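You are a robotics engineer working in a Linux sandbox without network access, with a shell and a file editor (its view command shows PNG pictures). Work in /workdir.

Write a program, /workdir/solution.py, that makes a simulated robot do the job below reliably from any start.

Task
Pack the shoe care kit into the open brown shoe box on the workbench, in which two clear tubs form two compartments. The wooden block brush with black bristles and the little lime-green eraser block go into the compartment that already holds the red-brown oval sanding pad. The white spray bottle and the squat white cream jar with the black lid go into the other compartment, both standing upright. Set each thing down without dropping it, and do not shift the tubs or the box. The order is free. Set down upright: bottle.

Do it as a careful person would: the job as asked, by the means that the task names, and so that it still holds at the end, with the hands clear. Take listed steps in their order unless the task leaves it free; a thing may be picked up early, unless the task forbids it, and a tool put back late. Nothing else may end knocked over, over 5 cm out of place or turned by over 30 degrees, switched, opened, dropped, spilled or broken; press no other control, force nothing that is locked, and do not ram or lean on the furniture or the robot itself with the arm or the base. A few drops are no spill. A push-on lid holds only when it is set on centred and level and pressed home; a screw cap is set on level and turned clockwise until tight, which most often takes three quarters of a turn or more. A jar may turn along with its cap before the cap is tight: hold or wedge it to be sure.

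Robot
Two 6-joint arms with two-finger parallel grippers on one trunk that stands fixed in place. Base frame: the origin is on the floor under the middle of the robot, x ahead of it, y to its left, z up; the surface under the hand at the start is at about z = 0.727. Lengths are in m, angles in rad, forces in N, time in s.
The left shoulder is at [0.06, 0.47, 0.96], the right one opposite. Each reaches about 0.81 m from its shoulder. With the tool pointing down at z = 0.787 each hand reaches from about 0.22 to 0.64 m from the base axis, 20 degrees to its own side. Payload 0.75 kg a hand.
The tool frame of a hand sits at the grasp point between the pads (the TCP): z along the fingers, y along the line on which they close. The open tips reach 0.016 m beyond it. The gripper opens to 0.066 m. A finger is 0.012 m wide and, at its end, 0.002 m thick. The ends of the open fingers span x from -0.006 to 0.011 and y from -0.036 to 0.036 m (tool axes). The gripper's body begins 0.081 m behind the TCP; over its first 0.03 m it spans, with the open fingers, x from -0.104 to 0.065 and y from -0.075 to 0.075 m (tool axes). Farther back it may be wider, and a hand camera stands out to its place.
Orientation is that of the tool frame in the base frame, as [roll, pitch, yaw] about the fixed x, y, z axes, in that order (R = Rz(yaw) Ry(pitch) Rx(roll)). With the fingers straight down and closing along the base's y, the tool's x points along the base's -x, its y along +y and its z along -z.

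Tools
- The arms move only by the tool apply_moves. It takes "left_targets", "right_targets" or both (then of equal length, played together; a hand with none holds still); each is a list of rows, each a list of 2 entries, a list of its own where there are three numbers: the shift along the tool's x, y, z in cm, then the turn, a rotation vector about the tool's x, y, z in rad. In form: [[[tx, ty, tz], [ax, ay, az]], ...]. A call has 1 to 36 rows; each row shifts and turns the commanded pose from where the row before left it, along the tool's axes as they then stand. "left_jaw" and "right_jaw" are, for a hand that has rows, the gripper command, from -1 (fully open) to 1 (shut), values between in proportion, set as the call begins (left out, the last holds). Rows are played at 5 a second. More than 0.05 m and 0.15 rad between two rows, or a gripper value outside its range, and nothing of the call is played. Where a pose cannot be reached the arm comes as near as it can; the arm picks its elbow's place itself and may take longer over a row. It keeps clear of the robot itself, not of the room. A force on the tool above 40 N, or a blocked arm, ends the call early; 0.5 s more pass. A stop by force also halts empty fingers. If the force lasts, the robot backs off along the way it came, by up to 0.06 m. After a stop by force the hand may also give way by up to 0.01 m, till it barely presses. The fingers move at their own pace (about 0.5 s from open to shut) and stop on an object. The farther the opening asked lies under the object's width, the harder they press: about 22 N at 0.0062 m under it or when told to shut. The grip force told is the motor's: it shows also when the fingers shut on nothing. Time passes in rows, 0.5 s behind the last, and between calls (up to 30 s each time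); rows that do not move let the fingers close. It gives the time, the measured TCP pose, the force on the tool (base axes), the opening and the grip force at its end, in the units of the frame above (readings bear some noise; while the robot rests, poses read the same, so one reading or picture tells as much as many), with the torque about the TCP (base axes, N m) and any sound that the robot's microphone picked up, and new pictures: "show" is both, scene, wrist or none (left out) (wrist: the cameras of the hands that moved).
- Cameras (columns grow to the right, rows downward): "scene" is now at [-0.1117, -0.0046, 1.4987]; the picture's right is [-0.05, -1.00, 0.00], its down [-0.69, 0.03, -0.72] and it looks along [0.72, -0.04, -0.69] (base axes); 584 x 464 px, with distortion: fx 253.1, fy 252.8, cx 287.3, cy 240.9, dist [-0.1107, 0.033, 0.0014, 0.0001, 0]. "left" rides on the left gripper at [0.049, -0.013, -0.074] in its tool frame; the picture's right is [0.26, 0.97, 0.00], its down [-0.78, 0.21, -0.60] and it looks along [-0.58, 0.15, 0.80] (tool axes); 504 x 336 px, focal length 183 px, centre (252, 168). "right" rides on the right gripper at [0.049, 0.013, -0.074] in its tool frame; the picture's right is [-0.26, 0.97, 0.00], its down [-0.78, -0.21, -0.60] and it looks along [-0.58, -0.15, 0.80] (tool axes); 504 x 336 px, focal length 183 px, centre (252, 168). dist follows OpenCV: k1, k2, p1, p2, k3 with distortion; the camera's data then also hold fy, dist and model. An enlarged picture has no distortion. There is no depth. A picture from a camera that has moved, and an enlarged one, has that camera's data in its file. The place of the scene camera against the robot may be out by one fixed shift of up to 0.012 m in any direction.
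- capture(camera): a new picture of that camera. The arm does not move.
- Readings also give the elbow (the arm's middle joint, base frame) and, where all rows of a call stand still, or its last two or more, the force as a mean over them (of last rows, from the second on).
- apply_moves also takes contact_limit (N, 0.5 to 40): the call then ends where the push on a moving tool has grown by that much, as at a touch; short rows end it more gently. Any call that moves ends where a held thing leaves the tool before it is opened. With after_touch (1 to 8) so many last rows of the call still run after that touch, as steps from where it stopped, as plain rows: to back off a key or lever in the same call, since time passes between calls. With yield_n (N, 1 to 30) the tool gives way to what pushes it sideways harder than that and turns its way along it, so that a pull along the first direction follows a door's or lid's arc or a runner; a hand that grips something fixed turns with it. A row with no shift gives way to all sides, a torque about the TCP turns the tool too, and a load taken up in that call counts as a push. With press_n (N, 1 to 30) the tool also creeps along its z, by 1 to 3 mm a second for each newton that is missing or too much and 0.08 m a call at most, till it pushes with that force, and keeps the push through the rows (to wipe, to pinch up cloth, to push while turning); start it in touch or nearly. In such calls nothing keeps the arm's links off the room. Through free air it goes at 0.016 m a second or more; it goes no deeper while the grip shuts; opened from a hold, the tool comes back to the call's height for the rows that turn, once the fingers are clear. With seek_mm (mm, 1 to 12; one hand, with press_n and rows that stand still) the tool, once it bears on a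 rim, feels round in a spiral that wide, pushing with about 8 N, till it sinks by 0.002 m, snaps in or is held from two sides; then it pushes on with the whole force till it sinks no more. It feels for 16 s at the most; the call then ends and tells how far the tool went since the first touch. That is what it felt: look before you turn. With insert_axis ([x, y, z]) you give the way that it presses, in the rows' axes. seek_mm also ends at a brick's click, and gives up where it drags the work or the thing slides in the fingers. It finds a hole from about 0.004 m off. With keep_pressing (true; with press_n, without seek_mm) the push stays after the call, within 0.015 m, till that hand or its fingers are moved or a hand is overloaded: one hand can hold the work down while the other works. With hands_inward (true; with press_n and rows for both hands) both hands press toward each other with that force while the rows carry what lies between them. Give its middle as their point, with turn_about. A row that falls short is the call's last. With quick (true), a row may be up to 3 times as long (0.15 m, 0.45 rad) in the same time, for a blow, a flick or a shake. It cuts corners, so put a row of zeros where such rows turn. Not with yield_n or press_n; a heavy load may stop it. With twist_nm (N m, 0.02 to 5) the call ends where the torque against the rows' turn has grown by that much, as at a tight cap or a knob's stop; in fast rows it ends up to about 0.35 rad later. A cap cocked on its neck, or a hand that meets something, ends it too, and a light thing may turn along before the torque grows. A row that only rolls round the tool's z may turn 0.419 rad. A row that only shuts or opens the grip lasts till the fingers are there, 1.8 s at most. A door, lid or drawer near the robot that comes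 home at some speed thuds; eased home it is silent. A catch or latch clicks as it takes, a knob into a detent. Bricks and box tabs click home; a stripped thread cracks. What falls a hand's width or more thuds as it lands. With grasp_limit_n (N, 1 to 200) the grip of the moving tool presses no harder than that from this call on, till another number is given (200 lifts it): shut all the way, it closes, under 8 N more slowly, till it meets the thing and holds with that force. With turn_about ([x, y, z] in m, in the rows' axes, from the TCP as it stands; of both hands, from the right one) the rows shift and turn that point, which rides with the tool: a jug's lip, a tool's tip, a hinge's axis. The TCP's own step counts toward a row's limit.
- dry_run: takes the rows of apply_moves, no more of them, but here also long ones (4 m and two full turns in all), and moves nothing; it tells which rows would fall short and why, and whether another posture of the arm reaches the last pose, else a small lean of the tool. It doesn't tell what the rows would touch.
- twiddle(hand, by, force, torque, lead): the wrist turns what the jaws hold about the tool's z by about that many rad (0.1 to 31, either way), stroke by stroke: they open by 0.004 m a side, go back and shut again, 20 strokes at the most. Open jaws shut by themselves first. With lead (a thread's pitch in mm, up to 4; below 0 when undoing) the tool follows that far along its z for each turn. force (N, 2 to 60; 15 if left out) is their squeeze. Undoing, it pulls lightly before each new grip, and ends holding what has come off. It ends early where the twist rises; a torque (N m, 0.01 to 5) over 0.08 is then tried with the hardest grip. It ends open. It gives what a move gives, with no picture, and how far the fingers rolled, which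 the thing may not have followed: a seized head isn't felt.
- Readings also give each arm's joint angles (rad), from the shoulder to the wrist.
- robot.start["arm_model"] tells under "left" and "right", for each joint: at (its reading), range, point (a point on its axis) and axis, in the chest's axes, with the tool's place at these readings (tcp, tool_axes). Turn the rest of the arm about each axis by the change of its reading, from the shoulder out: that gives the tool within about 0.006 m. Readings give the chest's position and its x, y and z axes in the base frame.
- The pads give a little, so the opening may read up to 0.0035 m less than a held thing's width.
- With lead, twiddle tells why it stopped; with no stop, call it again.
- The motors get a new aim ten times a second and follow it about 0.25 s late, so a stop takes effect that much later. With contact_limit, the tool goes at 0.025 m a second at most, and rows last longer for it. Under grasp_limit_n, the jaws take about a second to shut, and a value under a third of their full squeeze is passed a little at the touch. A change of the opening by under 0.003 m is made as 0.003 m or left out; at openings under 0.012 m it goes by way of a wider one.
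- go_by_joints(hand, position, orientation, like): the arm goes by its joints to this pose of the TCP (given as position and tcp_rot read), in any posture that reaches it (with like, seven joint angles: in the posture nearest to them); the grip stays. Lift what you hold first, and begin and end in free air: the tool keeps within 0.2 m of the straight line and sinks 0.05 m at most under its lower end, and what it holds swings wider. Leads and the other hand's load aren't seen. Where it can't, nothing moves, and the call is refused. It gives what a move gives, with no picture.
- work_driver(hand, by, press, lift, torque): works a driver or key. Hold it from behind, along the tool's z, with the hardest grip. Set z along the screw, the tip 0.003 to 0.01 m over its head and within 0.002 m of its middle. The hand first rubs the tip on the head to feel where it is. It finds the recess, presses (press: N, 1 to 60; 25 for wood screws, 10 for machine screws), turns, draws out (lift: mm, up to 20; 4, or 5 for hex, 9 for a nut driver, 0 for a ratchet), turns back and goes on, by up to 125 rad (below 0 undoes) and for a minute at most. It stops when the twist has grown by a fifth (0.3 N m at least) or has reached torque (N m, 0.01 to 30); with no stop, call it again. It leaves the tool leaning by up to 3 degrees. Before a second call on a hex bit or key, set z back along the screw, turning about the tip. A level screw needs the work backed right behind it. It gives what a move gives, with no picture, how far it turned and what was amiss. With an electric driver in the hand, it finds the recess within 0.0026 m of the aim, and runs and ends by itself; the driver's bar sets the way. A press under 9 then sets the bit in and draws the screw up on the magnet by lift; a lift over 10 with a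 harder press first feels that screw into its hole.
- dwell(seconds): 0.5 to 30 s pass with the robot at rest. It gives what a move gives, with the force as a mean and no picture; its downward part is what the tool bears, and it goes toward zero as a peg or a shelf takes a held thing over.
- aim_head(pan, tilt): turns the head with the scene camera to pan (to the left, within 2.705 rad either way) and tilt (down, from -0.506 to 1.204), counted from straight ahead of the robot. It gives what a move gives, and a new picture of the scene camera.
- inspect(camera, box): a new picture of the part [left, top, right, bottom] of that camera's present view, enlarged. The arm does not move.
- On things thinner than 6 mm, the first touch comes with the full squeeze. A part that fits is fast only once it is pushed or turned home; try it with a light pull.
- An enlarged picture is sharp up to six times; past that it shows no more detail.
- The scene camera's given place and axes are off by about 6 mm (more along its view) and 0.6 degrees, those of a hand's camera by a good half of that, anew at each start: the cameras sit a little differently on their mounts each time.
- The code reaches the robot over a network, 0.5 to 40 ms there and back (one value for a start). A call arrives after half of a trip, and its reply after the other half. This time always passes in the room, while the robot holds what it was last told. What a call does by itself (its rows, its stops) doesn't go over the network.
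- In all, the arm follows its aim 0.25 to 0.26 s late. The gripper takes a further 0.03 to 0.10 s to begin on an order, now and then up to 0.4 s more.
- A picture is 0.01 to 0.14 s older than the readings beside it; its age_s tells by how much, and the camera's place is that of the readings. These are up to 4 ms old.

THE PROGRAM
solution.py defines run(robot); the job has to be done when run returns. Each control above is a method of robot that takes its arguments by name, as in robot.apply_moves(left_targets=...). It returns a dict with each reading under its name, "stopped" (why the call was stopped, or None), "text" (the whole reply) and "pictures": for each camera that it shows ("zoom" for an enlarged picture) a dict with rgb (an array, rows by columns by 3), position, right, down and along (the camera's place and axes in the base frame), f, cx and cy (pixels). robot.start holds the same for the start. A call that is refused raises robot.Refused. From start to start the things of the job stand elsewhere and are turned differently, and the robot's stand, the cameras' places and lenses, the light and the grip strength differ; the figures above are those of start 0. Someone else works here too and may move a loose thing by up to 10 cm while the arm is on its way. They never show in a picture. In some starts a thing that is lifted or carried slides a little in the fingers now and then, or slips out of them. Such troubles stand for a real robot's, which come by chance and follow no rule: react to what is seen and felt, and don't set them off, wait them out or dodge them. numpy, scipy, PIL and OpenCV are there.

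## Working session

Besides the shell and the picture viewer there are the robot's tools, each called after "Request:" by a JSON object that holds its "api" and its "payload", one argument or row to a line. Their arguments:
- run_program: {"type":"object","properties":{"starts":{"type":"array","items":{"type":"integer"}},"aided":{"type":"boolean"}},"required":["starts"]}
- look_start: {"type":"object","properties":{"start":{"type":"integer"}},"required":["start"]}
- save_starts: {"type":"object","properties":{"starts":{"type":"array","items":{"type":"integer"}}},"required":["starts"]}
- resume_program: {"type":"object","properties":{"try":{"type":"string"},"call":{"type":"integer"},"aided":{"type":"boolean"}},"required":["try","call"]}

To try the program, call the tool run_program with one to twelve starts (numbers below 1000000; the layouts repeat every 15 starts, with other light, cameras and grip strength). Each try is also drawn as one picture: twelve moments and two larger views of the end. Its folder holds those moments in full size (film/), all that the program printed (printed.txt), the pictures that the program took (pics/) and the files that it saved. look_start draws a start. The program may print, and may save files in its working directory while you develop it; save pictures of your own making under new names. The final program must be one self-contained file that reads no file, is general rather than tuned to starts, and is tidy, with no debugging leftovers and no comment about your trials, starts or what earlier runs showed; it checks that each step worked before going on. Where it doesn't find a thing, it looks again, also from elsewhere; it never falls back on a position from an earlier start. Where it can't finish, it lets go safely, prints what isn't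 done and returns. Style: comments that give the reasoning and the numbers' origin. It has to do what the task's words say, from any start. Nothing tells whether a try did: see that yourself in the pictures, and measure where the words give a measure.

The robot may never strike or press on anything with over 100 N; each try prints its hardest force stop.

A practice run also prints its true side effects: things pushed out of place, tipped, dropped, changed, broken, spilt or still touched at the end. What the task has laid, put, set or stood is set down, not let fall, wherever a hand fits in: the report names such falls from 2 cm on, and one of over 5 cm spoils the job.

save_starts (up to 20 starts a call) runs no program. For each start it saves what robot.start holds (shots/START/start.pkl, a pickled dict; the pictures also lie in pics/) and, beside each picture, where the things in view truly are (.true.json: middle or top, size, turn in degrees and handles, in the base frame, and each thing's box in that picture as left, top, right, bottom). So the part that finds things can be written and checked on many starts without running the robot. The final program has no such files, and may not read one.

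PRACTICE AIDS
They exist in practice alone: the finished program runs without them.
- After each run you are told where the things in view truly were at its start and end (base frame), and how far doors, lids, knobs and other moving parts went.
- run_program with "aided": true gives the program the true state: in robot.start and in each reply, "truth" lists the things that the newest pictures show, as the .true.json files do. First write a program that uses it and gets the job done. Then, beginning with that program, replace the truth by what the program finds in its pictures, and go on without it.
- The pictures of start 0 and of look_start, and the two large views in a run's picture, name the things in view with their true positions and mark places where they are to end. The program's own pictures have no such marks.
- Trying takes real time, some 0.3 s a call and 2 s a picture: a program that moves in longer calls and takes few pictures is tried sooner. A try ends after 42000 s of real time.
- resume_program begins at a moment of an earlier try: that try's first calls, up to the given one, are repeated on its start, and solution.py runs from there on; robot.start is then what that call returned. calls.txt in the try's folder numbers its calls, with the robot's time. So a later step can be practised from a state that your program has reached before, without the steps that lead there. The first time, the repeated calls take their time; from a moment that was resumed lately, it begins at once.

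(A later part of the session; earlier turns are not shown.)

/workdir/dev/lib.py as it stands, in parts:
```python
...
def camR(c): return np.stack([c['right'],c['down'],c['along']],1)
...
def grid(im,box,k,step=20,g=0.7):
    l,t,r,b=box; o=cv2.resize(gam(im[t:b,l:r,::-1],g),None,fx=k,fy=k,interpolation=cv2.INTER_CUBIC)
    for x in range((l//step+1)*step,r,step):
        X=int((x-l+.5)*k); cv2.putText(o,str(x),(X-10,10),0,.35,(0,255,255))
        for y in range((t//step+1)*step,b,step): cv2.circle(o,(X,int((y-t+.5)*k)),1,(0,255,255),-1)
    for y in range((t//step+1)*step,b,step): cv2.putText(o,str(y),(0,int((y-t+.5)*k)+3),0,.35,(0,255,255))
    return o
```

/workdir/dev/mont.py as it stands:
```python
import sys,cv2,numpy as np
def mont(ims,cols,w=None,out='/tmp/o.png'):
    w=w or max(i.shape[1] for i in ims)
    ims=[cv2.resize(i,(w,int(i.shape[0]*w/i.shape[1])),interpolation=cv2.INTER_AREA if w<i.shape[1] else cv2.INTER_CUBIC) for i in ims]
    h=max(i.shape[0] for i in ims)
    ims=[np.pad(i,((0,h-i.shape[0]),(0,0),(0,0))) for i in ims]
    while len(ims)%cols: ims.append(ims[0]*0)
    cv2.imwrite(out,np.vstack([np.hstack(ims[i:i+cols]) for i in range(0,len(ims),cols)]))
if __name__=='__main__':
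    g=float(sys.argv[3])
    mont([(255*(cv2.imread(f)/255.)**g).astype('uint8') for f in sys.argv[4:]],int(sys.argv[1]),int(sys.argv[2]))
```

View /tmp/o.png

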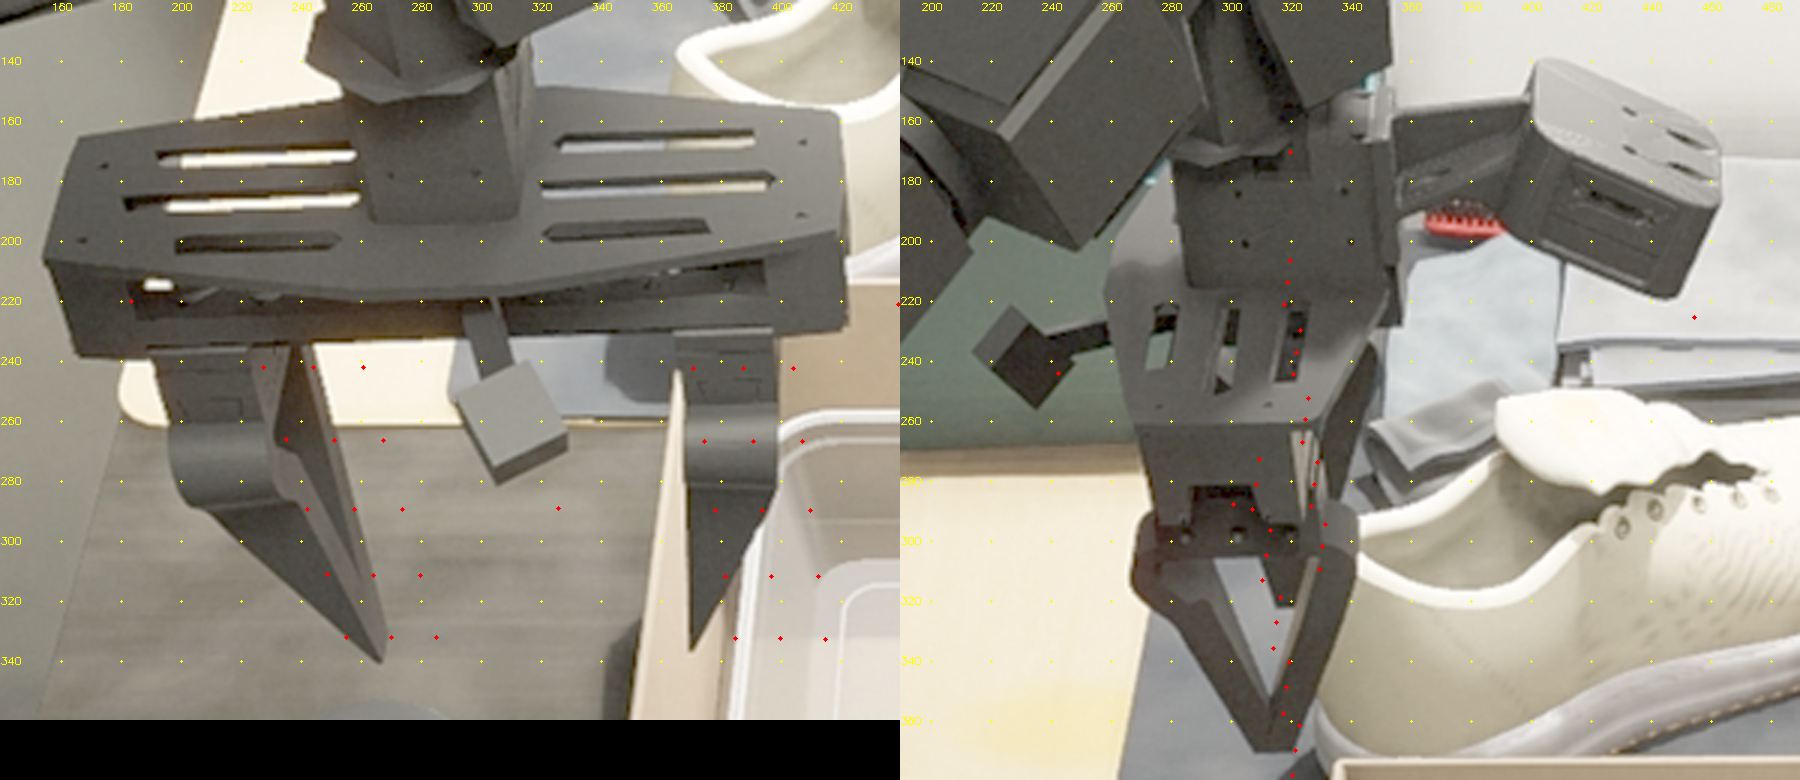

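```bash
cd /workdir && cat > solution.py <<'E'
import numpy as np, pickle
from scipy.spatial.transform import Rotation as Rot
R0=np.diag([-1.,1,-1])
def ori(az,lean): return Rot.from_euler('yz',[-np.radians(lean),np.radians(az)]).as_matrix()@R0
def proj(c,p):
    d=np.asarray(p)-c['position']; x=d@c['right']/(d@c['along']); y=d@c['down']/(d@c['along'])
    if 'dist' in c:
        k=c['dist']; r=x*x+y*y; s=1+k[0]*r+k[1]*r*r; x*=s;y*=s
    return c['f']*x+c['cx'], c.get('fy',c['f'])*y+c['cy']
def run(robot):
    L=[]
    T={t['name']:t for t in robot.start['truth']}
    B=np.array(T['brown shoe box']['centre'])*[1,1,0]
    cmd={h:np.r_[robot.start[h+'_position'],0,0] for h in('left','right')}
    def rec(n,r):
        L.append((n,r,{h:c.copy() for h,c in cmd.items()})); 
        if r.get('stopped') or 'reach' in r['text']: print(n,r['text'])
        return r
    def move(goal,**kw):
        n=int(max(max(np.linalg.norm(g[:3]-cmd[h][:3])/.035,np.radians(np.linalg.norm(g[3:]-cmd[h][3:]))/.13) for h,g in goal.items()))+1
        for h,g in goal.items():
            rows=[]; a=cmd[h]
            for i in range(n):
                p=a+(g-a)*i/n; q=a+(g-a)*(i+1)/n; R=ori(*p[3:])
                rows.append([(100*R.T@(q[:3]-p[:3])).tolist(),Rot.from_matrix(R.T@ori(*q[3:])).as_rotvec().tolist()])
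            kw[h+'_targets']=rows+[[[0,0,0],[0,0,0]]]*3; cmd[h]=g
        return rec('move',robot.apply_moves(**kw))
    rec('start',robot.start)
    r=rec('head',robot.aim_head(pan=0,tilt=0.95)); c=r['pictures']['scene']
    def zoom(n,p,w):
        u,v=proj(c,p); h=w*c['f']/np.linalg.norm(p-c['position']); rec(n,robot.inspect(camera='scene',box=[int(u-h),int(v-h*.8),int(u+h),int(v+h*.8)]))
    move({'left':np.array([.28,.5,1.02,0,0]),'right':np.array([.28,-.5,1.02,0,0])})
    zoom('all',np.array([.4,0,.75]),.5)
    zoom('box',B+[0,0,.79],.2)
    P=[(-.2,.2,1.0,-20,10),(-.2,.2,1.0,-50,10),(-.2,.25,.96,-45,25),(-.1,.27,.96,-70,20),(-.05,.27,.92,-90,20),(-.05,.25,.88,-120,20),(-.05,.25,.88,-90,0),(-.05,.25,.88,-40,20),(-.05,.25,.88,-40,0),(-.08,.2,.98,-30,20),(-.08,.14,.95,-20,25),(-.2,.14,.96,0,0),(-.25,.16,.96,0,20),(-.25,.3,.96,-50,0),(-.2,.2,1.0,-20,10)]
    for p in P:
        p=np.array(p,float); o=np.r_[B,0,0]
        move({'left':p+o,'right':p*[1,-1,1,-1,1]+o},show='wrist')
    pickle.dump(L,open('log.pkl','wb'))
E
```

```text
(no output)
```

Request:
{"api": "run_program", "payload": {
  "starts": [0,1,12,14],
  "aided": true
}}

```text
start 0: the program ran to its end; ended at 36 s after 19 calls; force stops 0; side effects: none; picture: runs/003_start0/film.png
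truly, at the start (base frame, m): brown shoe cream jar middle [0.45, 0.24, 0.748], turned -90.0 degrees; suds box top [0.5, 0.07, 0.735], turned -90.0 degrees; black bristle brush middle [0.464, -0.261, 0.744], turned 32.0 degrees; rinse box top [0.5, -0.07, 0.735], turned -90.0 degrees; lime eraser block middle [0.254, -0.202, 0.731], turned -131.0 degrees; shoe cleaner bottle middle [0.297, 0.087, 0.796], turned 90.0 degrees; shoe cleaner spray button middle [0.297, 0.087, 0.886], slid to -0.0 (shut 0.0, open 0.006); shoe cleaner spray top middle [0.297, 0.087, 0.863], turned 90.0 degrees; cream jar lid middle [0.45, 0.24, 0.766], turned -90.0 degrees; soapy water box middle [0.5, 0.07, 0.76], turned -90.0 degrees; brown shoe box middle [0.5, 0.0, 0.78], turned -90.0 degrees; rinse water box middle [0.5, -0.07, 0.762], turned -90.0 degrees; oval sanding pad middle [0.5, -0.07, 0.737], turned -90.0 degrees
truly, at the end (base frame, m): brown shoe cream jar middle [0.45, 0.24, 0.748], turned -90.0 degrees; suds box top [0.5, 0.07, 0.735], turned -90.0 degrees; black bristle brush middle [0.464, -0.261, 0.744], turned 32.0 degrees; rinse box top [0.5, -0.07, 0.735], turned -90.0 degrees; lime eraser block middle [0.254, -0.202, 0.731], turned -131.0 degrees; shoe cleaner bottle middle [0.297, 0.087, 0.796], turned 90.0 degrees; shoe cleaner spray button middle [0.297, 0.087, 0.886], slid to -0.0 (shut 0.0, open 0.006); shoe cleaner spray top middle [0.297, 0.087, 0.863], turned 90.0 degrees; cream jar lid middle [0.45, 0.24, 0.766], turned -90.0 degrees; rinse water box middle [0.5, -0.07, 0.762], turned -90.0 degrees; soapy water box middle [0.5, 0.07, 0.76], turned -90.0 degrees; oval sanding pad middle [0.5, -0.07, 0.737], turned -90.0 degrees; brown shoe box middle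 [0.5, 0.0, 0.78], turned -90.0 degrees; brown shoe box lid middle [0.34, -0.53, 0.742], turned -90.0 degrees; black trainer middle [0.533, -0.45, 0.779], turned 90.0 degrees
truly, parts that move: shoe cleaner spray button slides from 0 (shut) to 6 (open) mm: -0 at the start, -0 to -0 on the way, -0 at the end; sneaker tongue turns from 0 (shut) to 115 (open) degrees: 6 at the start, 6 to 6 on the way, 6 at the end

start 1: the program ran to its end; ended at 36 s after 19 calls; force stops 0; side effects: none; picture: runs/003_start1/film.png
truly, at the start (base frame, m): brown shoe cream jar middle [0.45, 0.24, 0.748], turned -90.0 degrees; suds box top [0.5, 0.07, 0.735], turned -90.0 degrees; black bristle brush middle [0.345, -0.284, 0.744], turned 21.0 degrees; rinse box top [0.5, -0.07, 0.735], turned -90.0 degrees; lime eraser block middle [0.302, 0.011, 0.731], turned 147.0 degrees; shoe cleaner bottle middle [0.242, 0.179, 0.796], turned 149.0 degrees; shoe cleaner spray button middle [0.242, 0.179, 0.886], slid to -0.0 (shut 0.0, open 0.006); shoe cleaner spray top middle [0.242, 0.179, 0.863], turned 149.0 degrees; rinse water box middle [0.5, -0.07, 0.762], turned -90.0 degrees; brown shoe box middle [0.5, 0.0, 0.78], turned -90.0 degrees; oval sanding pad middle [0.5, -0.07, 0.737], turned -90.0 degrees; cream jar lid middle [0.45, 0.24, 0.766], turned -90.0 degrees; soapy water box middle [0.5, 0.07, 0.76], turned -90.0 degrees
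truly, at the end (base frame, m): brown shoe cream jar middle [0.45, 0.24, 0.748], turned -90.0 degrees; suds box top [0.5, 0.07, 0.735], turned -90.0 degrees; black bristle brush middle [0.345, -0.284, 0.744], turned 21.0 degrees; rinse box top [0.5, -0.07, 0.735], turned -90.0 degrees; lime eraser block middle [0.302, 0.011, 0.731], turned 147.0 degrees; shoe cleaner bottle middle [0.242, 0.179, 0.796], turned 149.0 degrees; shoe cleaner spray button middle [0.242, 0.179, 0.886], slid to -0.0 (shut 0.0, open 0.006); shoe cleaner spray top middle [0.242, 0.179, 0.863], turned 149.0 degrees; cream jar lid middle [0.45, 0.24, 0.766], turned -90.0 degrees; soapy water box middle [0.5, 0.07, 0.76], turned -90.0 degrees; rinse water box middle [0.5, -0.07, 0.762], turned -90.0 degrees; oval sanding pad middle [0.5, -0.07, 0.737], turned -90.0 degrees; brown shoe box middle [0.5, 0.0, 0.78], turned -90.0 degrees; brown shoe box lid middle [0.34, -0.53, 0.742], turned -90.0 degrees; black trainer middle [0.533, -0.45, 0.779], turned 90.0 degrees
truly, parts that move: shoe cleaner spray button slides from 0 (shut) to 6 (open) mm: -0 at the start, -0 to -0 on the way, -0 at the end; sneaker tongue turns from 0 (shut) to 115 (open) degrees: 6 at the start, 6 to 6 on the way, 6 at the end

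start 12: the program ran to its end; ended at 36 s after 19 calls; force stops 0; side effects: none; picture: runs/003_start12/film.png
truly, at the start (base frame, m): brown shoe cream jar middle [0.45, 0.24, 0.748], turned -90.0 degrees; suds box top [0.5, 0.07, 0.735], turned -90.0 degrees; black bristle brush middle [0.272, -0.26, 0.744], turned 141.0 degrees; rinse box top [0.5, -0.07, 0.735], turned -90.0 degrees; lime eraser block middle [0.283, -0.141, 0.731], turned -128.0 degrees; shoe cleaner bottle middle [0.369, 0.212, 0.796], turned 46.0 degrees; shoe cleaner spray button middle [0.369, 0.212, 0.886], slid to -0.0 (shut 0.0, open 0.006); shoe cleaner spray top middle [0.369, 0.212, 0.863], turned 47.0 degrees; cream jar lid middle [0.45, 0.24, 0.766], turned -90.0 degrees; soapy water box middle [0.5, 0.07, 0.76], turned -90.0 degrees; rinse water box middle [0.5, -0.07, 0.762], turned -90.0 degrees; brown shoe box middle [0.5, 0.0, 0.78], turned -90.0 degrees; oval sanding pad middle [0.5, -0.07, 0.737], turned -90.0 degrees; sneaker tongue middle [0.758, 0.068, 0.837], turned to 6.0 degrees (shut 0.0, open 115.0); black trainer middle [0.533, -0.45, 0.779], turned 90.0 degrees
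truly, at the end (base frame, m): brown shoe cream jar middle [0.45, 0.24, 0.748], turned -90.0 degrees; suds box top [0.5, 0.07, 0.735], turned -90.0 degrees; black bristle brush middle [0.272, -0.26, 0.744], turned 141.0 degrees; rinse box top [0.5, -0.07, 0.735], turned -90.0 degrees; lime eraser block middle [0.283, -0.141, 0.731], turned -128.0 degrees; shoe cleaner bottle middle [0.369, 0.212, 0.796], turned 46.0 degrees; shoe cleaner spray button middle [0.369, 0.212, 0.886], slid to -0.0 (shut 0.0, open 0.006); shoe cleaner spray top middle [0.369, 0.212, 0.863], turned 47.0 degrees; cream jar lid middle [0.45, 0.24, 0.766], turned -90.0 degrees; rinse water box middle [0.5, -0.07, 0.762], turned -90.0 degrees; soapy water box middle [0.5, 0.07, 0.76], turned -90.0 degrees; oval sanding pad middle [0.5, -0.07, 0.737], turned -90.0 degrees; brown shoe box middle [0.5, 0.0, 0.78], turned -90.0 degrees; brown shoe box lid middle [0.34, -0.53, 0.742], turned -90.0 degrees; black trainer middle [0.533, -0.45, 0.779], turned 90.0 degrees
truly, parts that move: shoe cleaner spray button slides from 0 (shut) to 6 (open) mm: -0 at the start, -0 to -0 on the way, -0 at the end; sneaker tongue turns from 0 (shut) to 115 (open) degrees: 6 at the start, 6 to 6 on the way, 6 at the end

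start 14: the program ran to its end; ended at 36 s after 19 calls; force stops 0; side effects: none; picture: runs/003_start14/film.png
truly, at the start (base frame, m): brown shoe cream jar middle [0.45, 0.24, 0.748], turned -90.0 degrees; suds box top [0.5, 0.07, 0.735], turned -90.0 degrees; black bristle brush middle [0.535, -0.22, 0.744], turned -163.0 degrees; rinse box top [0.5, -0.07, 0.735], turned -90.0 degrees; lime eraser block middle [0.302, -0.119, 0.731], turned -44.0 degrees; shoe cleaner bottle middle [0.363, 0.232, 0.796], turned 4.0 degrees; shoe cleaner spray button middle [0.363, 0.232, 0.886], slid to -0.0 (shut 0.0, open 0.006); shoe cleaner spray top middle [0.363, 0.232, 0.863], turned 4.0 degrees; rinse water box middle [0.5, -0.07, 0.762], turned -90.0 degrees; oval sanding pad middle [0.5, -0.07, 0.737], turned -90.0 degrees; brown shoe box middle [0.5, 0.0, 0.78], turned -90.0 degrees; cream jar lid middle [0.45, 0.24, 0.766], turned -90.0 degrees; soapy water box middle [0.5, 0.07, 0.76], turned -90.0 degrees
truly, at the end (base frame, m): brown shoe cream jar middle [0.45, 0.24, 0.748], turned -90.0 degrees; suds box top [0.5, 0.07, 0.735], turned -90.0 degrees; black bristle brush middle [0.535, -0.22, 0.744], turned -163.0 degrees; rinse box top [0.5, -0.07, 0.735], turned -90.0 degrees; lime eraser block middle [0.302, -0.119, 0.731], turned -44.0 degrees; shoe cleaner bottle middle [0.363, 0.232, 0.796], turned 4.0 degrees; shoe cleaner spray button middle [0.363, 0.232, 0.886], slid to -0.0 (shut 0.0, open 0.006); shoe cleaner spray top middle [0.363, 0.232, 0.863], turned 4.0 degrees; cream jar lid middle [0.45, 0.24, 0.766], turned -90.0 degrees; rinse water box middle [0.5, -0.07, 0.762], turned -90.0 degrees; soapy water box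 middle [0.5, 0.07, 0.76], turned -90.0 degrees; oval sanding pad middle [0.5, -0.07, 0.737], turned -90.0 degrees; brown shoe box middle [0.5, 0.0, 0.78], turned -90.0 degrees; brown shoe box lid middle [0.34, -0.53, 0.742], turned -90.0 degrees; black trainer middle [0.533, -0.45, 0.779], turned 90.0 degrees
truly, parts that move: shoe cleaner spray button slides from 0 (shut) to 6 (open) mm: -0 at the start, -0 to -0 on the way, -0 at the end; sneaker tongue turns from 0 (shut) to 115 (open) degrees: 6 at the start, 6 to 6 on the way, 6 at the end
```

```bash
cd /workdir && cat > /tmp/a.py <<'E'
import sys; sys.path.insert(0,'/workdir/dev')
from lib import *
R0=np.diag([-1.,1,-1])
def ori(az,lean): return Rot.from_euler('yz',[-np.radians(lean),np.radians(az)]).as_matrix()@R0
L=pickle.load(open('runs/003_start1/log.pkl','rb'))
a,b=.0955,.1505
C=np.array([[.5+a,b,.834],[.5+a,-b,.834],[.5-a,-b,.834],[.5-a,b,.834]])
P=np.vstack([np.linspace(C[i],C[i-1],30) for i in range(4)])
o=[]
for n,r,cmd in L[5:]:
    s=''
    for h in('left','right'):
        R=Rot.from_euler('xyz',r[h+'_tcp_rot']).as_matrix()
        s+=str(np.round(1000*(r[h+'_position']-cmd[h][:3]),1))+str(np.round(np.degrees(Rot.from_matrix(ori(*cmd[h][3:]).T@R).as_rotvec()),1))+str(r[h+'_mean force'])
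    print(s)
for h in('left','right'):
  for n,r,cmd in L[5:][1:14:2]+[L[11]]:
    c=r['pictures'][h]; im=c['rgb'][...,::-1].copy()
    for u in proj(c,P): cv2.circle(im,(int(u[0]),int(u[1])),1,(0,0,255),-1)
    o.append(im)
mont(o,4,450)
E
python3 /tmp/a.py
```

```text
[-3.   3.1  2.9][-0.   0.8  0.1][-7.19, 9.82, -3.25][-3.3 -2.1  5.3][0.2 0.6 0.1][-6.94, -9.83, -3.7]
[-0.3 -1.2  2.6][ 0.2  0.6 -0.1][3.35, -5.24, 4.47][-0.7  1.7  3.4][0.3 0.5 0. ][4.57, 6.54, 3.78]
[-0.8 -0.1 -1.3][0.3 1.2 0.2][8.94, -9.93, 0.77][1.6 1.2 2.8][-0.1  1.1 -0.2][8.36, 9.76, 1.17]
[-5.7  0.3  2.6][ 0.2  0.2 -0.1][-11.74, 3.79, -2.61][-2.2 -0.7  3.4][-0.4  0.1  0.2][-12.22, -3.64, -3.31]
[-2.1  0.   1.6][ 0.3  0.2 -0.1][-14.44, 3.71, -1.7][-1.3  0.8  1.7][-0.4  0.2  0.3][-14.25, -3.45, -2.04]
[-2.7  1.6  1.9][ 0.4 -0.5 -0.5][-14.57, 5.81, 0.22][-1.4 -1.8  3.9][-0.5 -0.3  0.6][-14.81, -6.13, -0.36]
[-3.1  2.4 -6.8][ 1.3  0.3 -0. ][-6.41, 4.49, -4.75][-3.4 -3.3 -4. ][-1.4  0.5  0. ][-7.09, -4.77, -5.28]
[ -2.5   1.7 -10.7][0.6 1.9 0.1][15.08, -6.31, -4.07][-1.2 -1.6 -7.3][-0.5  1.7 -0.1][14.76, 6.87, -3.65]
[-1.9  2.6  2.5][0.5 0.3 0.3][-12.91, 7.78, -0.25][-1.5 -2.4  3.5][-0.2  0.4  0.2][-13.37, -8.71, -0.79]
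[ -0.8   2.3 -10. ][0.  2.  0.3][14.28, -9.87, 1.31][ 1.7 -3.5 -6.6][0.1 1.8 0.2][13.98, 9.54, 1.82]
[-0.9  3.5  3.5][-0.   0.5  0.2][-8.59, 8.8, -0.09][-5.1 -4.9  0.3][ 0.1  0.7 -0.3][-9.71, -10.83, -1.12]
[-0.6  2.9 -9.8][-1.9  1.  -0.1][3.12, -2.75, -6.94][-0.4 -1.2 -7.3][ 1.6  0.7 -0. ][6.2, 7.28, -4.12]
[-0.4  1.6 -3.8][-1.2  0.9  0.3][6.18, -14.17, 0.17][-0.7  1.  -1.6][ 1.3  0.4 -0.3][6.25, 13.36, 1.01]
[ 1.2  1.5 -0.5][0.4 0.6 0.2][9.45, -9.89, 0.11][0.9 0.1 2.1][-0.1  0.6 -0.1][8.34, 9.35, 0.3]
[-1.9  6.   1.4][0.1 0.4 0.1][-7.2, 10.27, -3.55][-3.4 -1.6  3.6][ 0.1  0.3 -0.2][-6.96, -10.51, -5.37]
```

View /tmp/o.png

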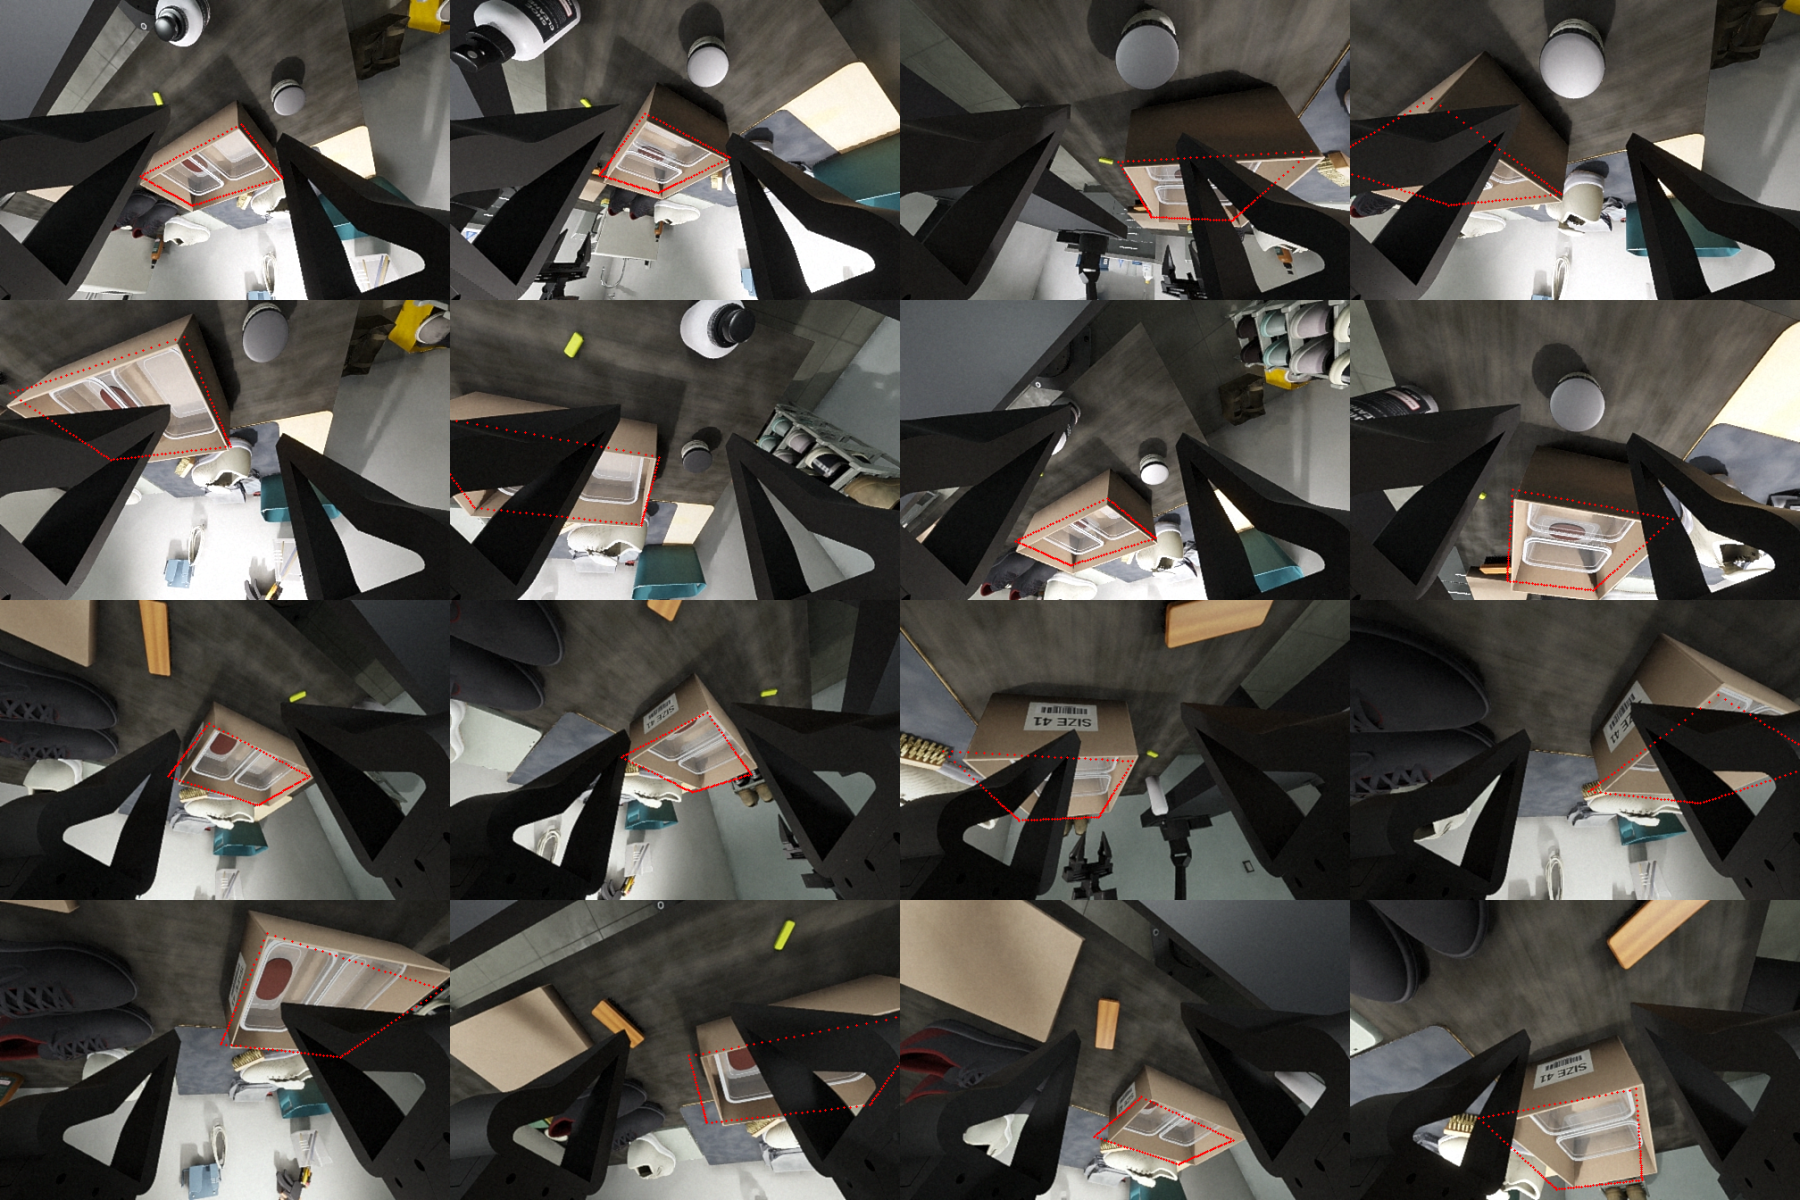

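```bash
cd /workdir && cat > /tmp/a.py <<'E'
import sys; sys.path.insert(0,'/workdir/dev')
from lib import *
o=[]
for s in (0,1):
  L=pickle.load(open(f'runs/003_start{s}/log.pkl','rb'))
  for h in('left','right'):
    im=np.mean([r['pictures'][h]['rgb'] for n,r,c in L[5:]],0).astype('uint8')
    o.append(grid(im,(0,90,504,336),1.8 if 0 else 2,g=.5))
mont(o,2)
c=L[5][1]; 
for h in('left','right'):
    R=Rot.from_euler('xyz',c[h+'_tcp_rot']).as_matrix(); p=c['pictures'][h]
    print(R.T@(p['position']-c[h+'_position']),R.T@camR(p))
E
python3 /tmp/a.py
```

```text
[ 0.0472 -0.0133 -0.074 ] [[ 0.2574 -0.7755 -0.5765]
 [ 0.9663  0.2061  0.1542]
 [-0.0008 -0.5966  0.8026]]
[ 0.0485  0.0126 -0.0739] [[-0.255  -0.775  -0.5781]
 [ 0.967  -0.2049 -0.1517]
 [-0.0008 -0.5977  0.8017]]
```

View /tmp/o.png

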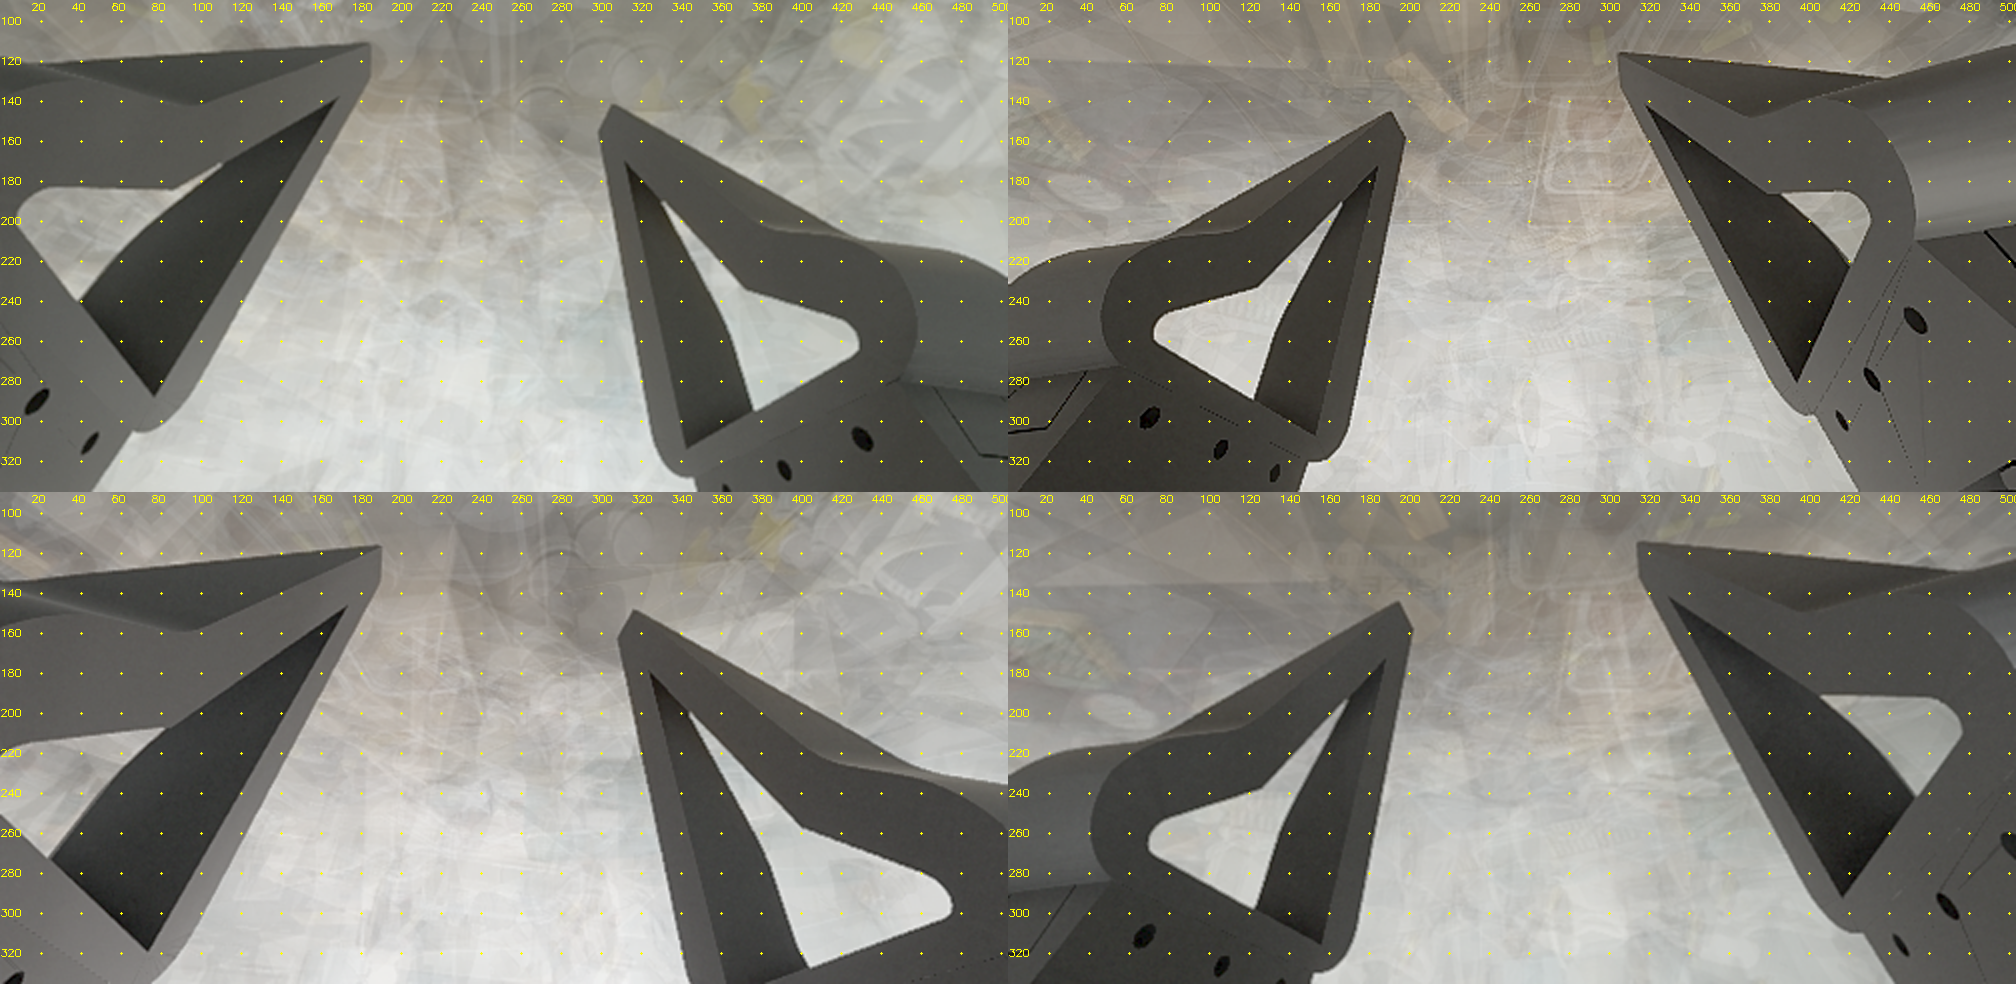

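```bash
cd /workdir && cat > dev/vis.py <<'E'
from lib import *
from scipy import ndimage as ndi
def rv(v): return cv2.Rodrigues(np.asarray(v,float))[0]
class Pic:
    def __init__(s,c):
        s.rgb=c['rgb']; s.f=c['f']; s.c=np.array([c['cx'],c['cy']])-.5
        u,_,v=np.linalg.svd(camR(c)); s.R=u@v; s.t=np.array(c['position'])
        s.tone=cv2.GaussianBlur(np.sqrt(s.rgb.astype('float32')+8),(0,0),.7)
    def px(s,P): return s.f*P[...,:2]/np.maximum(P[...,2:],1e-3)+s.c
    def inside(s,uv,m=3): return (uv>m).all(-1)&(uv<np.array(s.rgb.shape[1::-1])-1-m).all(-1)
def sample(img,uv):
    sh=uv.shape[:-1]; m=uv.reshape(sh[0],-1,2).astype('float32')
    return cv2.remap(img,m,None,cv2.INTER_LINEAR,borderMode=cv2.BORDER_REPLICATE).reshape(sh+img.shape[2:])
def frame(pic,P,Q):
    a=pic.px(P); d=pic.px(Q)-a; d/=np.linalg.norm(d,axis=-1,keepdims=True)+1e-9
    return a,d,np.stack([d[...,1],-d[...,0]],-1)
def search(img,a,d,n,reach,signed,floor=.08):
    k=np.arange(-reach-1,reach+1.01,.5)
    g=a[:,None,None]+n[:,None,None]*k[:,None,None]+d[:,None,None]*np.array([-1.5,0,1.5])[:,None]
    p=sample(img,g).mean(2); e=p[:,2:]-p[:,:-2]; k=k[1:-1]
    e=np.maximum(e,0) if signed else (np.sqrt((e**2).mean(-1)) if e.ndim==3 else abs(e))
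    m=e[:,1:-1]; peak=(m>=e[:,2:])&(m>e[:,:-2])
    q=peak*m/(m+4*floor)*np.exp(-.5*(k[1:-1]/reach)**2)
    j=q.argmax(1); i=np.arange(len(a)); l,c,r=e[i,j],e[i,j+1],e[i,j+2]
    off=k[j+1]+.25*np.clip((r-l)/np.maximum(2*c-l-r,1e-6),-1,1)
    w=peak[i,j]*c**2/(c**2+4*floor**2)
    return off,w
def line(a,b,n,trim=.04):
    a,b=np.array(a,float),np.array(b,float); P=a+(b-a)*np.linspace(trim,1-trim,n)[:,None]
    return np.stack([P,P+(b-a)*1e-3],1)
def boxedges(eye):
    a,b,h=.0955,.1505,.107
    C=np.array([[a,b,h],[-a,b,h],[-a,-b,h],[a,-b,h]]); N=np.array([[0,1,0],[-1,0,0],[0,-1,0],[1,0,0]])
    fr=[(eye-C[i])@N[i]>0 for i in range(4)]
    E=[line(C[i],C[(i+1)%4],45 if i%2 else 30) for i in range(4)]
    for i in range(4):
        lo=C[i]*[1,1,.25]
        if fr[i] and not fr[i-1]: E.append(line(C[i],lo,12))
        if fr[i-1] and not fr[i]: E.append(line(lo,C[i],12))
    return np.vstack(E)
def refine(pic,img,model,x,sig,mask,signed=True,reaches=(5,3,2,1.5),floor=.08):
    x=x.copy()
    for reach in reaches:
        E=model(x); a,d,n=frame(pic,E[:,0],E[:,1])
        ok=pic.inside(a)&(E[:,0,2]>.01)
        if mask is not None: ok&=sample(mask,a[None])[0]<.5
        off,w=search(img,a,d,n,reach,signed,floor); w=w*ok
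        J=np.stack([((pic.px(model(x+e*sig*1e-3)[:,0])-a)*n).sum(1)*1e3 for e in np.eye(len(x))],1)
        dx=np.zeros(len(x))
        for sc in (reach,reach/2,reach/3,reach/3):
            r=off-J@dx; W=w/(1+(r/sc)**2)**2
            H=J.T@(J*W[:,None])*.5+np.eye(len(x)); dx=np.linalg.solve(H,J.T@(W*off)*.5-x/sig)
        x+=dx*sig
    r=off-J@dx
    return x,(w/(1+(r/.7)**2)).sum()/max(ok.sum(),1),dict(uv=a+n*off[:,None],n=n,w=W,ok=ok,a=a,cov=np.sqrt(np.diag(np.linalg.inv(H)))*sig)
E
cat > /tmp/a.py <<'E'
import sys; sys.path.insert(0,'/workdir/dev')
from vis import *
B=np.array([.5,0,.727]); out={}; o=[]
g=np.arange(-6,6.1,1.); G=np.radians(np.stack(np.meshgrid(g,g,g),-1).reshape(-1,3)); GR=Rot.from_rotvec(G).as_matrix()
for s in (0,1,12,14):
  L=pickle.load(open(f'runs/003_start{s}/log.pkl','rb'))
  for h in('left','right'):
    mx=np.max([cv2.blur(r['pictures'][h]['rgb'],(3,3)) for n,r,c in L[5:]],0).max(-1)
    mask=np.zeros(mx.shape,'float32')
    for poly in ([[0,100],[198,104],[198,135],[85,336],[0,336]],[[292,150],[306,133],[504,225],[504,336],[318,336]]):
        poly=np.array(poly); 
        if h=='right': poly[:,0]=504-poly[:,0]
        cv2.fillPoly(mask,[poly],1)
    for n,r,cmd in L[5:]:
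        pic=Pic(r['pictures'][h]); img=-(pic.tone[...,0]-.3*pic.tone[...,2])*-1
        Ew=boxedges(pic.t-B)+B; E=(Ew-pic.t)@pic.R
        A=np.einsum('kij,npj->knpi',GR,E); a,d,nn=frame(pic,A[:,:,0],A[:,:,1])
        sm=cv2.GaussianBlur(img,(0,0),1.0)
        e=np.maximum(sample(sm,a+1.5*nn)-sample(sm,a-1.5*nn),0); ok=pic.inside(a)&(sample(mask,a)<.5)
        sc=(e/(e+1)*ok).sum(1)/(ok.sum(1)+10)
        best=max((refine(pic,img,lambda x:E@rv(x[:3]).T+x[3:],np.r_[G[k],0,0,0],np.array([.06]*3+[.012]*3),mask) for k in np.argsort(-sc)[:12]),key=lambda z:z[1])
        x,q,inf=best
        R=pic.R@rv(x[:3]).T; t=pic.t-R@x[3:]
        out.setdefault((s,h),[]).append(dict(r={k:v for k,v in r.items() if k!='pictures'},R0=pic.R,t0=pic.t,R=R,t=t,P=Ew[:,0],q=q,model=L[0][1]['arm_model'][h],**inf))
        if s==1:
            print(h,cmd[h],'%.2f'%q,inf['ok'].sum(),np.degrees(Rot.from_matrix(R@pic.R.T).as_rotvec()).round(1),(1000*(t-pic.t)).round(1),(inf['cov']*([57]*3+[1000]*3)).round(1))
            im=pic.rgb[...,::-1].copy()
            for u,w in zip(inf['a'][inf['ok']],inf['w'][inf['ok']]): cv2.circle(im,(int(u[0]+.5),int(u[1]+.5)),1,(0,255,0) if w>.3 else (0,0,255),-1)
            o.append(im)
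mont(o[0:30:4],4,450)
pickle.dump(out,open('/tmp/fits.pkl','wb'))
E
time python3 /tmp/a.py
```

```text
left [  0.3   0.2   1.  -20.   10. ] 0.72 82 [ 1.6  0.7 -1.5] [ 3.8  3.8 -2.5] [1.2 0.8 0.6 5.3 7.4 8.3]
left [  0.3   0.2   1.  -50.   10. ] 0.81 128 [ 1.6  0.4 -1.3] [ 4.9  1.  -6.1] [0.6 0.4 0.3 3.  4.2 4.3]
left [  0.3    0.25   0.96 -45.    25.  ] 0.59 125 [ 1.6  0.5 -1.7] [ 7.2 -0.7 -8.4] [0.7 0.6 0.4 3.7 4.5 6.3]
left [  0.4    0.27   0.96 -70.    20.  ] 0.85 147 [ 1.6  0.5 -1.9] [ 2.  -1.8 -4.7] [0.4 0.3 0.4 1.8 2.7 3. ]
left [  0.45   0.27   0.92 -90.    20.  ] 0.84 132 [ 1.3  0.5 -1.8] [ 0.5 -3.4 -4.5] [0.3 0.4 0.5 2.9 1.8 3.3]
left [   0.45    0.25    0.88 -120.     20.  ] 0.61 96 [ 0.9  0.5 -1.8] [ 0.3 -1.9 -4.8] [0.8 0.8 0.3 3.3 2.8 2.4]
left [  0.45   0.25   0.88 -90.     0.  ] 0.78 113 [ 1.6  0.7 -1.7] [ 2.2  0.7 -3. ] [0.4 0.5 0.3 2.7 0.6 3.4]
left [  0.45   0.25   0.88 -40.    20.  ] 0.59 64 [ 1.4  0.5 -1.7] [-2.2 -0.1 -5.2] [ 0.9  1.8  0.6  8.4  5.6 11.4]
left [  0.45   0.25   0.88 -40.     0.  ] 0.71 66 [ 1.4  0.5 -1.5] [-1.4  1.3 -3.7] [ 1.   1.9  0.5  8.4  6.8 10.7]
left [  0.42   0.2    0.98 -30.    20.  ] 0.82 104 [ 1.7  0.4 -1.5] [ 2.2  1.9 -6. ] [0.5 0.5 0.5 2.1 3.4 1.7]
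left [  0.42   0.14   0.95 -20.    25.  ] 0.81 107 [ 1.9  0.2 -1.3] [ 3.4  2.3 -5.6] [0.5 0.4 0.3 1.9 2.7 1.2]
left [0.3  0.14 0.96 0.   0.  ] 0.81 72 [ 2.   1.  -1.6] [ 1.1  1.6 -0.1] [1.3 0.9 0.5 4.2 5.1 9.9]
left [ 0.25  0.16  0.96  0.   20.  ] 0.61 69 [ 2.4  3.5 -1.5] [-1.1  2.2 -6.3] [1.1 0.9 0.7 4.5 8.1 5.4]
left [  0.25   0.3    0.96 -50.     0.  ] 0.63 174 [ 1.5  0.8 -1.9] [ 6.8  2.2 -4.5] [0.4 0.4 0.3 3.3 1.8 4.5]
left [  0.3   0.2   1.  -20.   10. ] 0.73 80 [ 1.5  0.6 -1.6] [ 3.8  4.3 -2.9] [1.2 0.8 0.6 5.3 7.4 8.2]
right [ 0.3 -0.2  1.  20.  10. ] 0.68 73 [ 0.5  2.1 -4.5] [ 4.8 -1.3 -2. ] [1.2 1.1 0.9 6.3 7.8 8.4]
right [ 0.3 -0.2  1.  50.  10. ] 0.48 122 [-1.  -3.  -6.5] [11.5  7.9 -4.5] [0.9 0.6 0.6 4.  6.6 5.3]
right [ 0.3  -0.25  0.96 45.   25.  ] 0.64 110 [ 1.6  3.4 -4. ] [ 6.4 -1.2 -1.7] [0.6 0.5 0.5 3.4 4.4 5.5]
right [ 0.4  -0.27  0.96 70.   20.  ] 0.76 107 [ 1.3  2.8 -4. ] [0.9 0.4 0.8] [0.5 0.5 0.4 3.3 3.6 3.3]
right [ 0.45 -0.27  0.92 90.   20.  ] 0.81 141 [ 1.1  2.8 -4.3] [-0.2  0.4  0.7] [0.4 0.4 0.4 2.7 2.2 3.4]
right [  0.45  -0.25   0.88 120.    20.  ] 0.84 96 [ 0.2  2.9 -4.2] [ 3.  -5.3  5.1] [0.2 0.5 0.4 2.3 1.1 1. ]
right [ 0.45 -0.25  0.88 90.    0.  ] 0.88 143 [ 0.6  1.9 -5. ] [ 0.3 -2.5  1.8] [0.2 0.3 0.2 1.8 0.7 1.9]
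right [ 0.45 -0.25  0.88 40.   20.  ] 0.49 74 [3.  6.3 1.5] [ -9.    7.8 -11.4] [ 1.   1.9  0.5  8.3  6.4 11.3]
right [ 0.45 -0.25  0.88 40.    0.  ] 0.68 52 [ 0.8  1.9 -4.5] [ 2.7 -1.7  2.3] [ 1.1  1.9  0.6  8.3  7.2 10.8]
right [ 0.42 -0.2   0.98 30.   20.  ] 0.83 118 [ 1.6  2.4 -4.7] [ 0.5 -2.6  0.2] [0.5 0.4 0.2 1.5 3.2 1.7]
right [ 0.42 -0.14  0.95 20.   25.  ] 0.80 105 [ 1.7  2.5 -4.9] [ 2.1 -3.4  0.9] [0.8 0.5 0.3 2.5 4.3 1.9]
right [ 0.3  -0.14  0.96  0.    0.  ] 0.79 65 [-0.4  1.6 -4.4] [ 5.2 -3.2 -1.7] [ 1.3  1.   0.5  4.6  5.4 10. ]
right [ 0.25 -0.16  0.96  0.   20.  ] 0.82 63 [ 1.   2.1 -4.8] [ 5.6 -6.1  2.1] [0.5 0.7 0.5 3.7 3.6 3.6]
right [ 0.25 -0.3   0.96 50.    0.  ] 0.70 152 [ 0.6  2.3 -4.5] [ 6.9  0.3 -0.8] [0.4 0.4 0.3 3.3 2.1 4.9]
right [ 0.3 -0.2  1.  20.  10. ] 0.57 74 [ 0.9 -2.4 -5.2] [ 4.9 -5.7  3.9] [1.  1.1 1.3 6.3 7.9 5.3]
real	0m21.648s
user	0m22.065s
sys	0m0.381s
```

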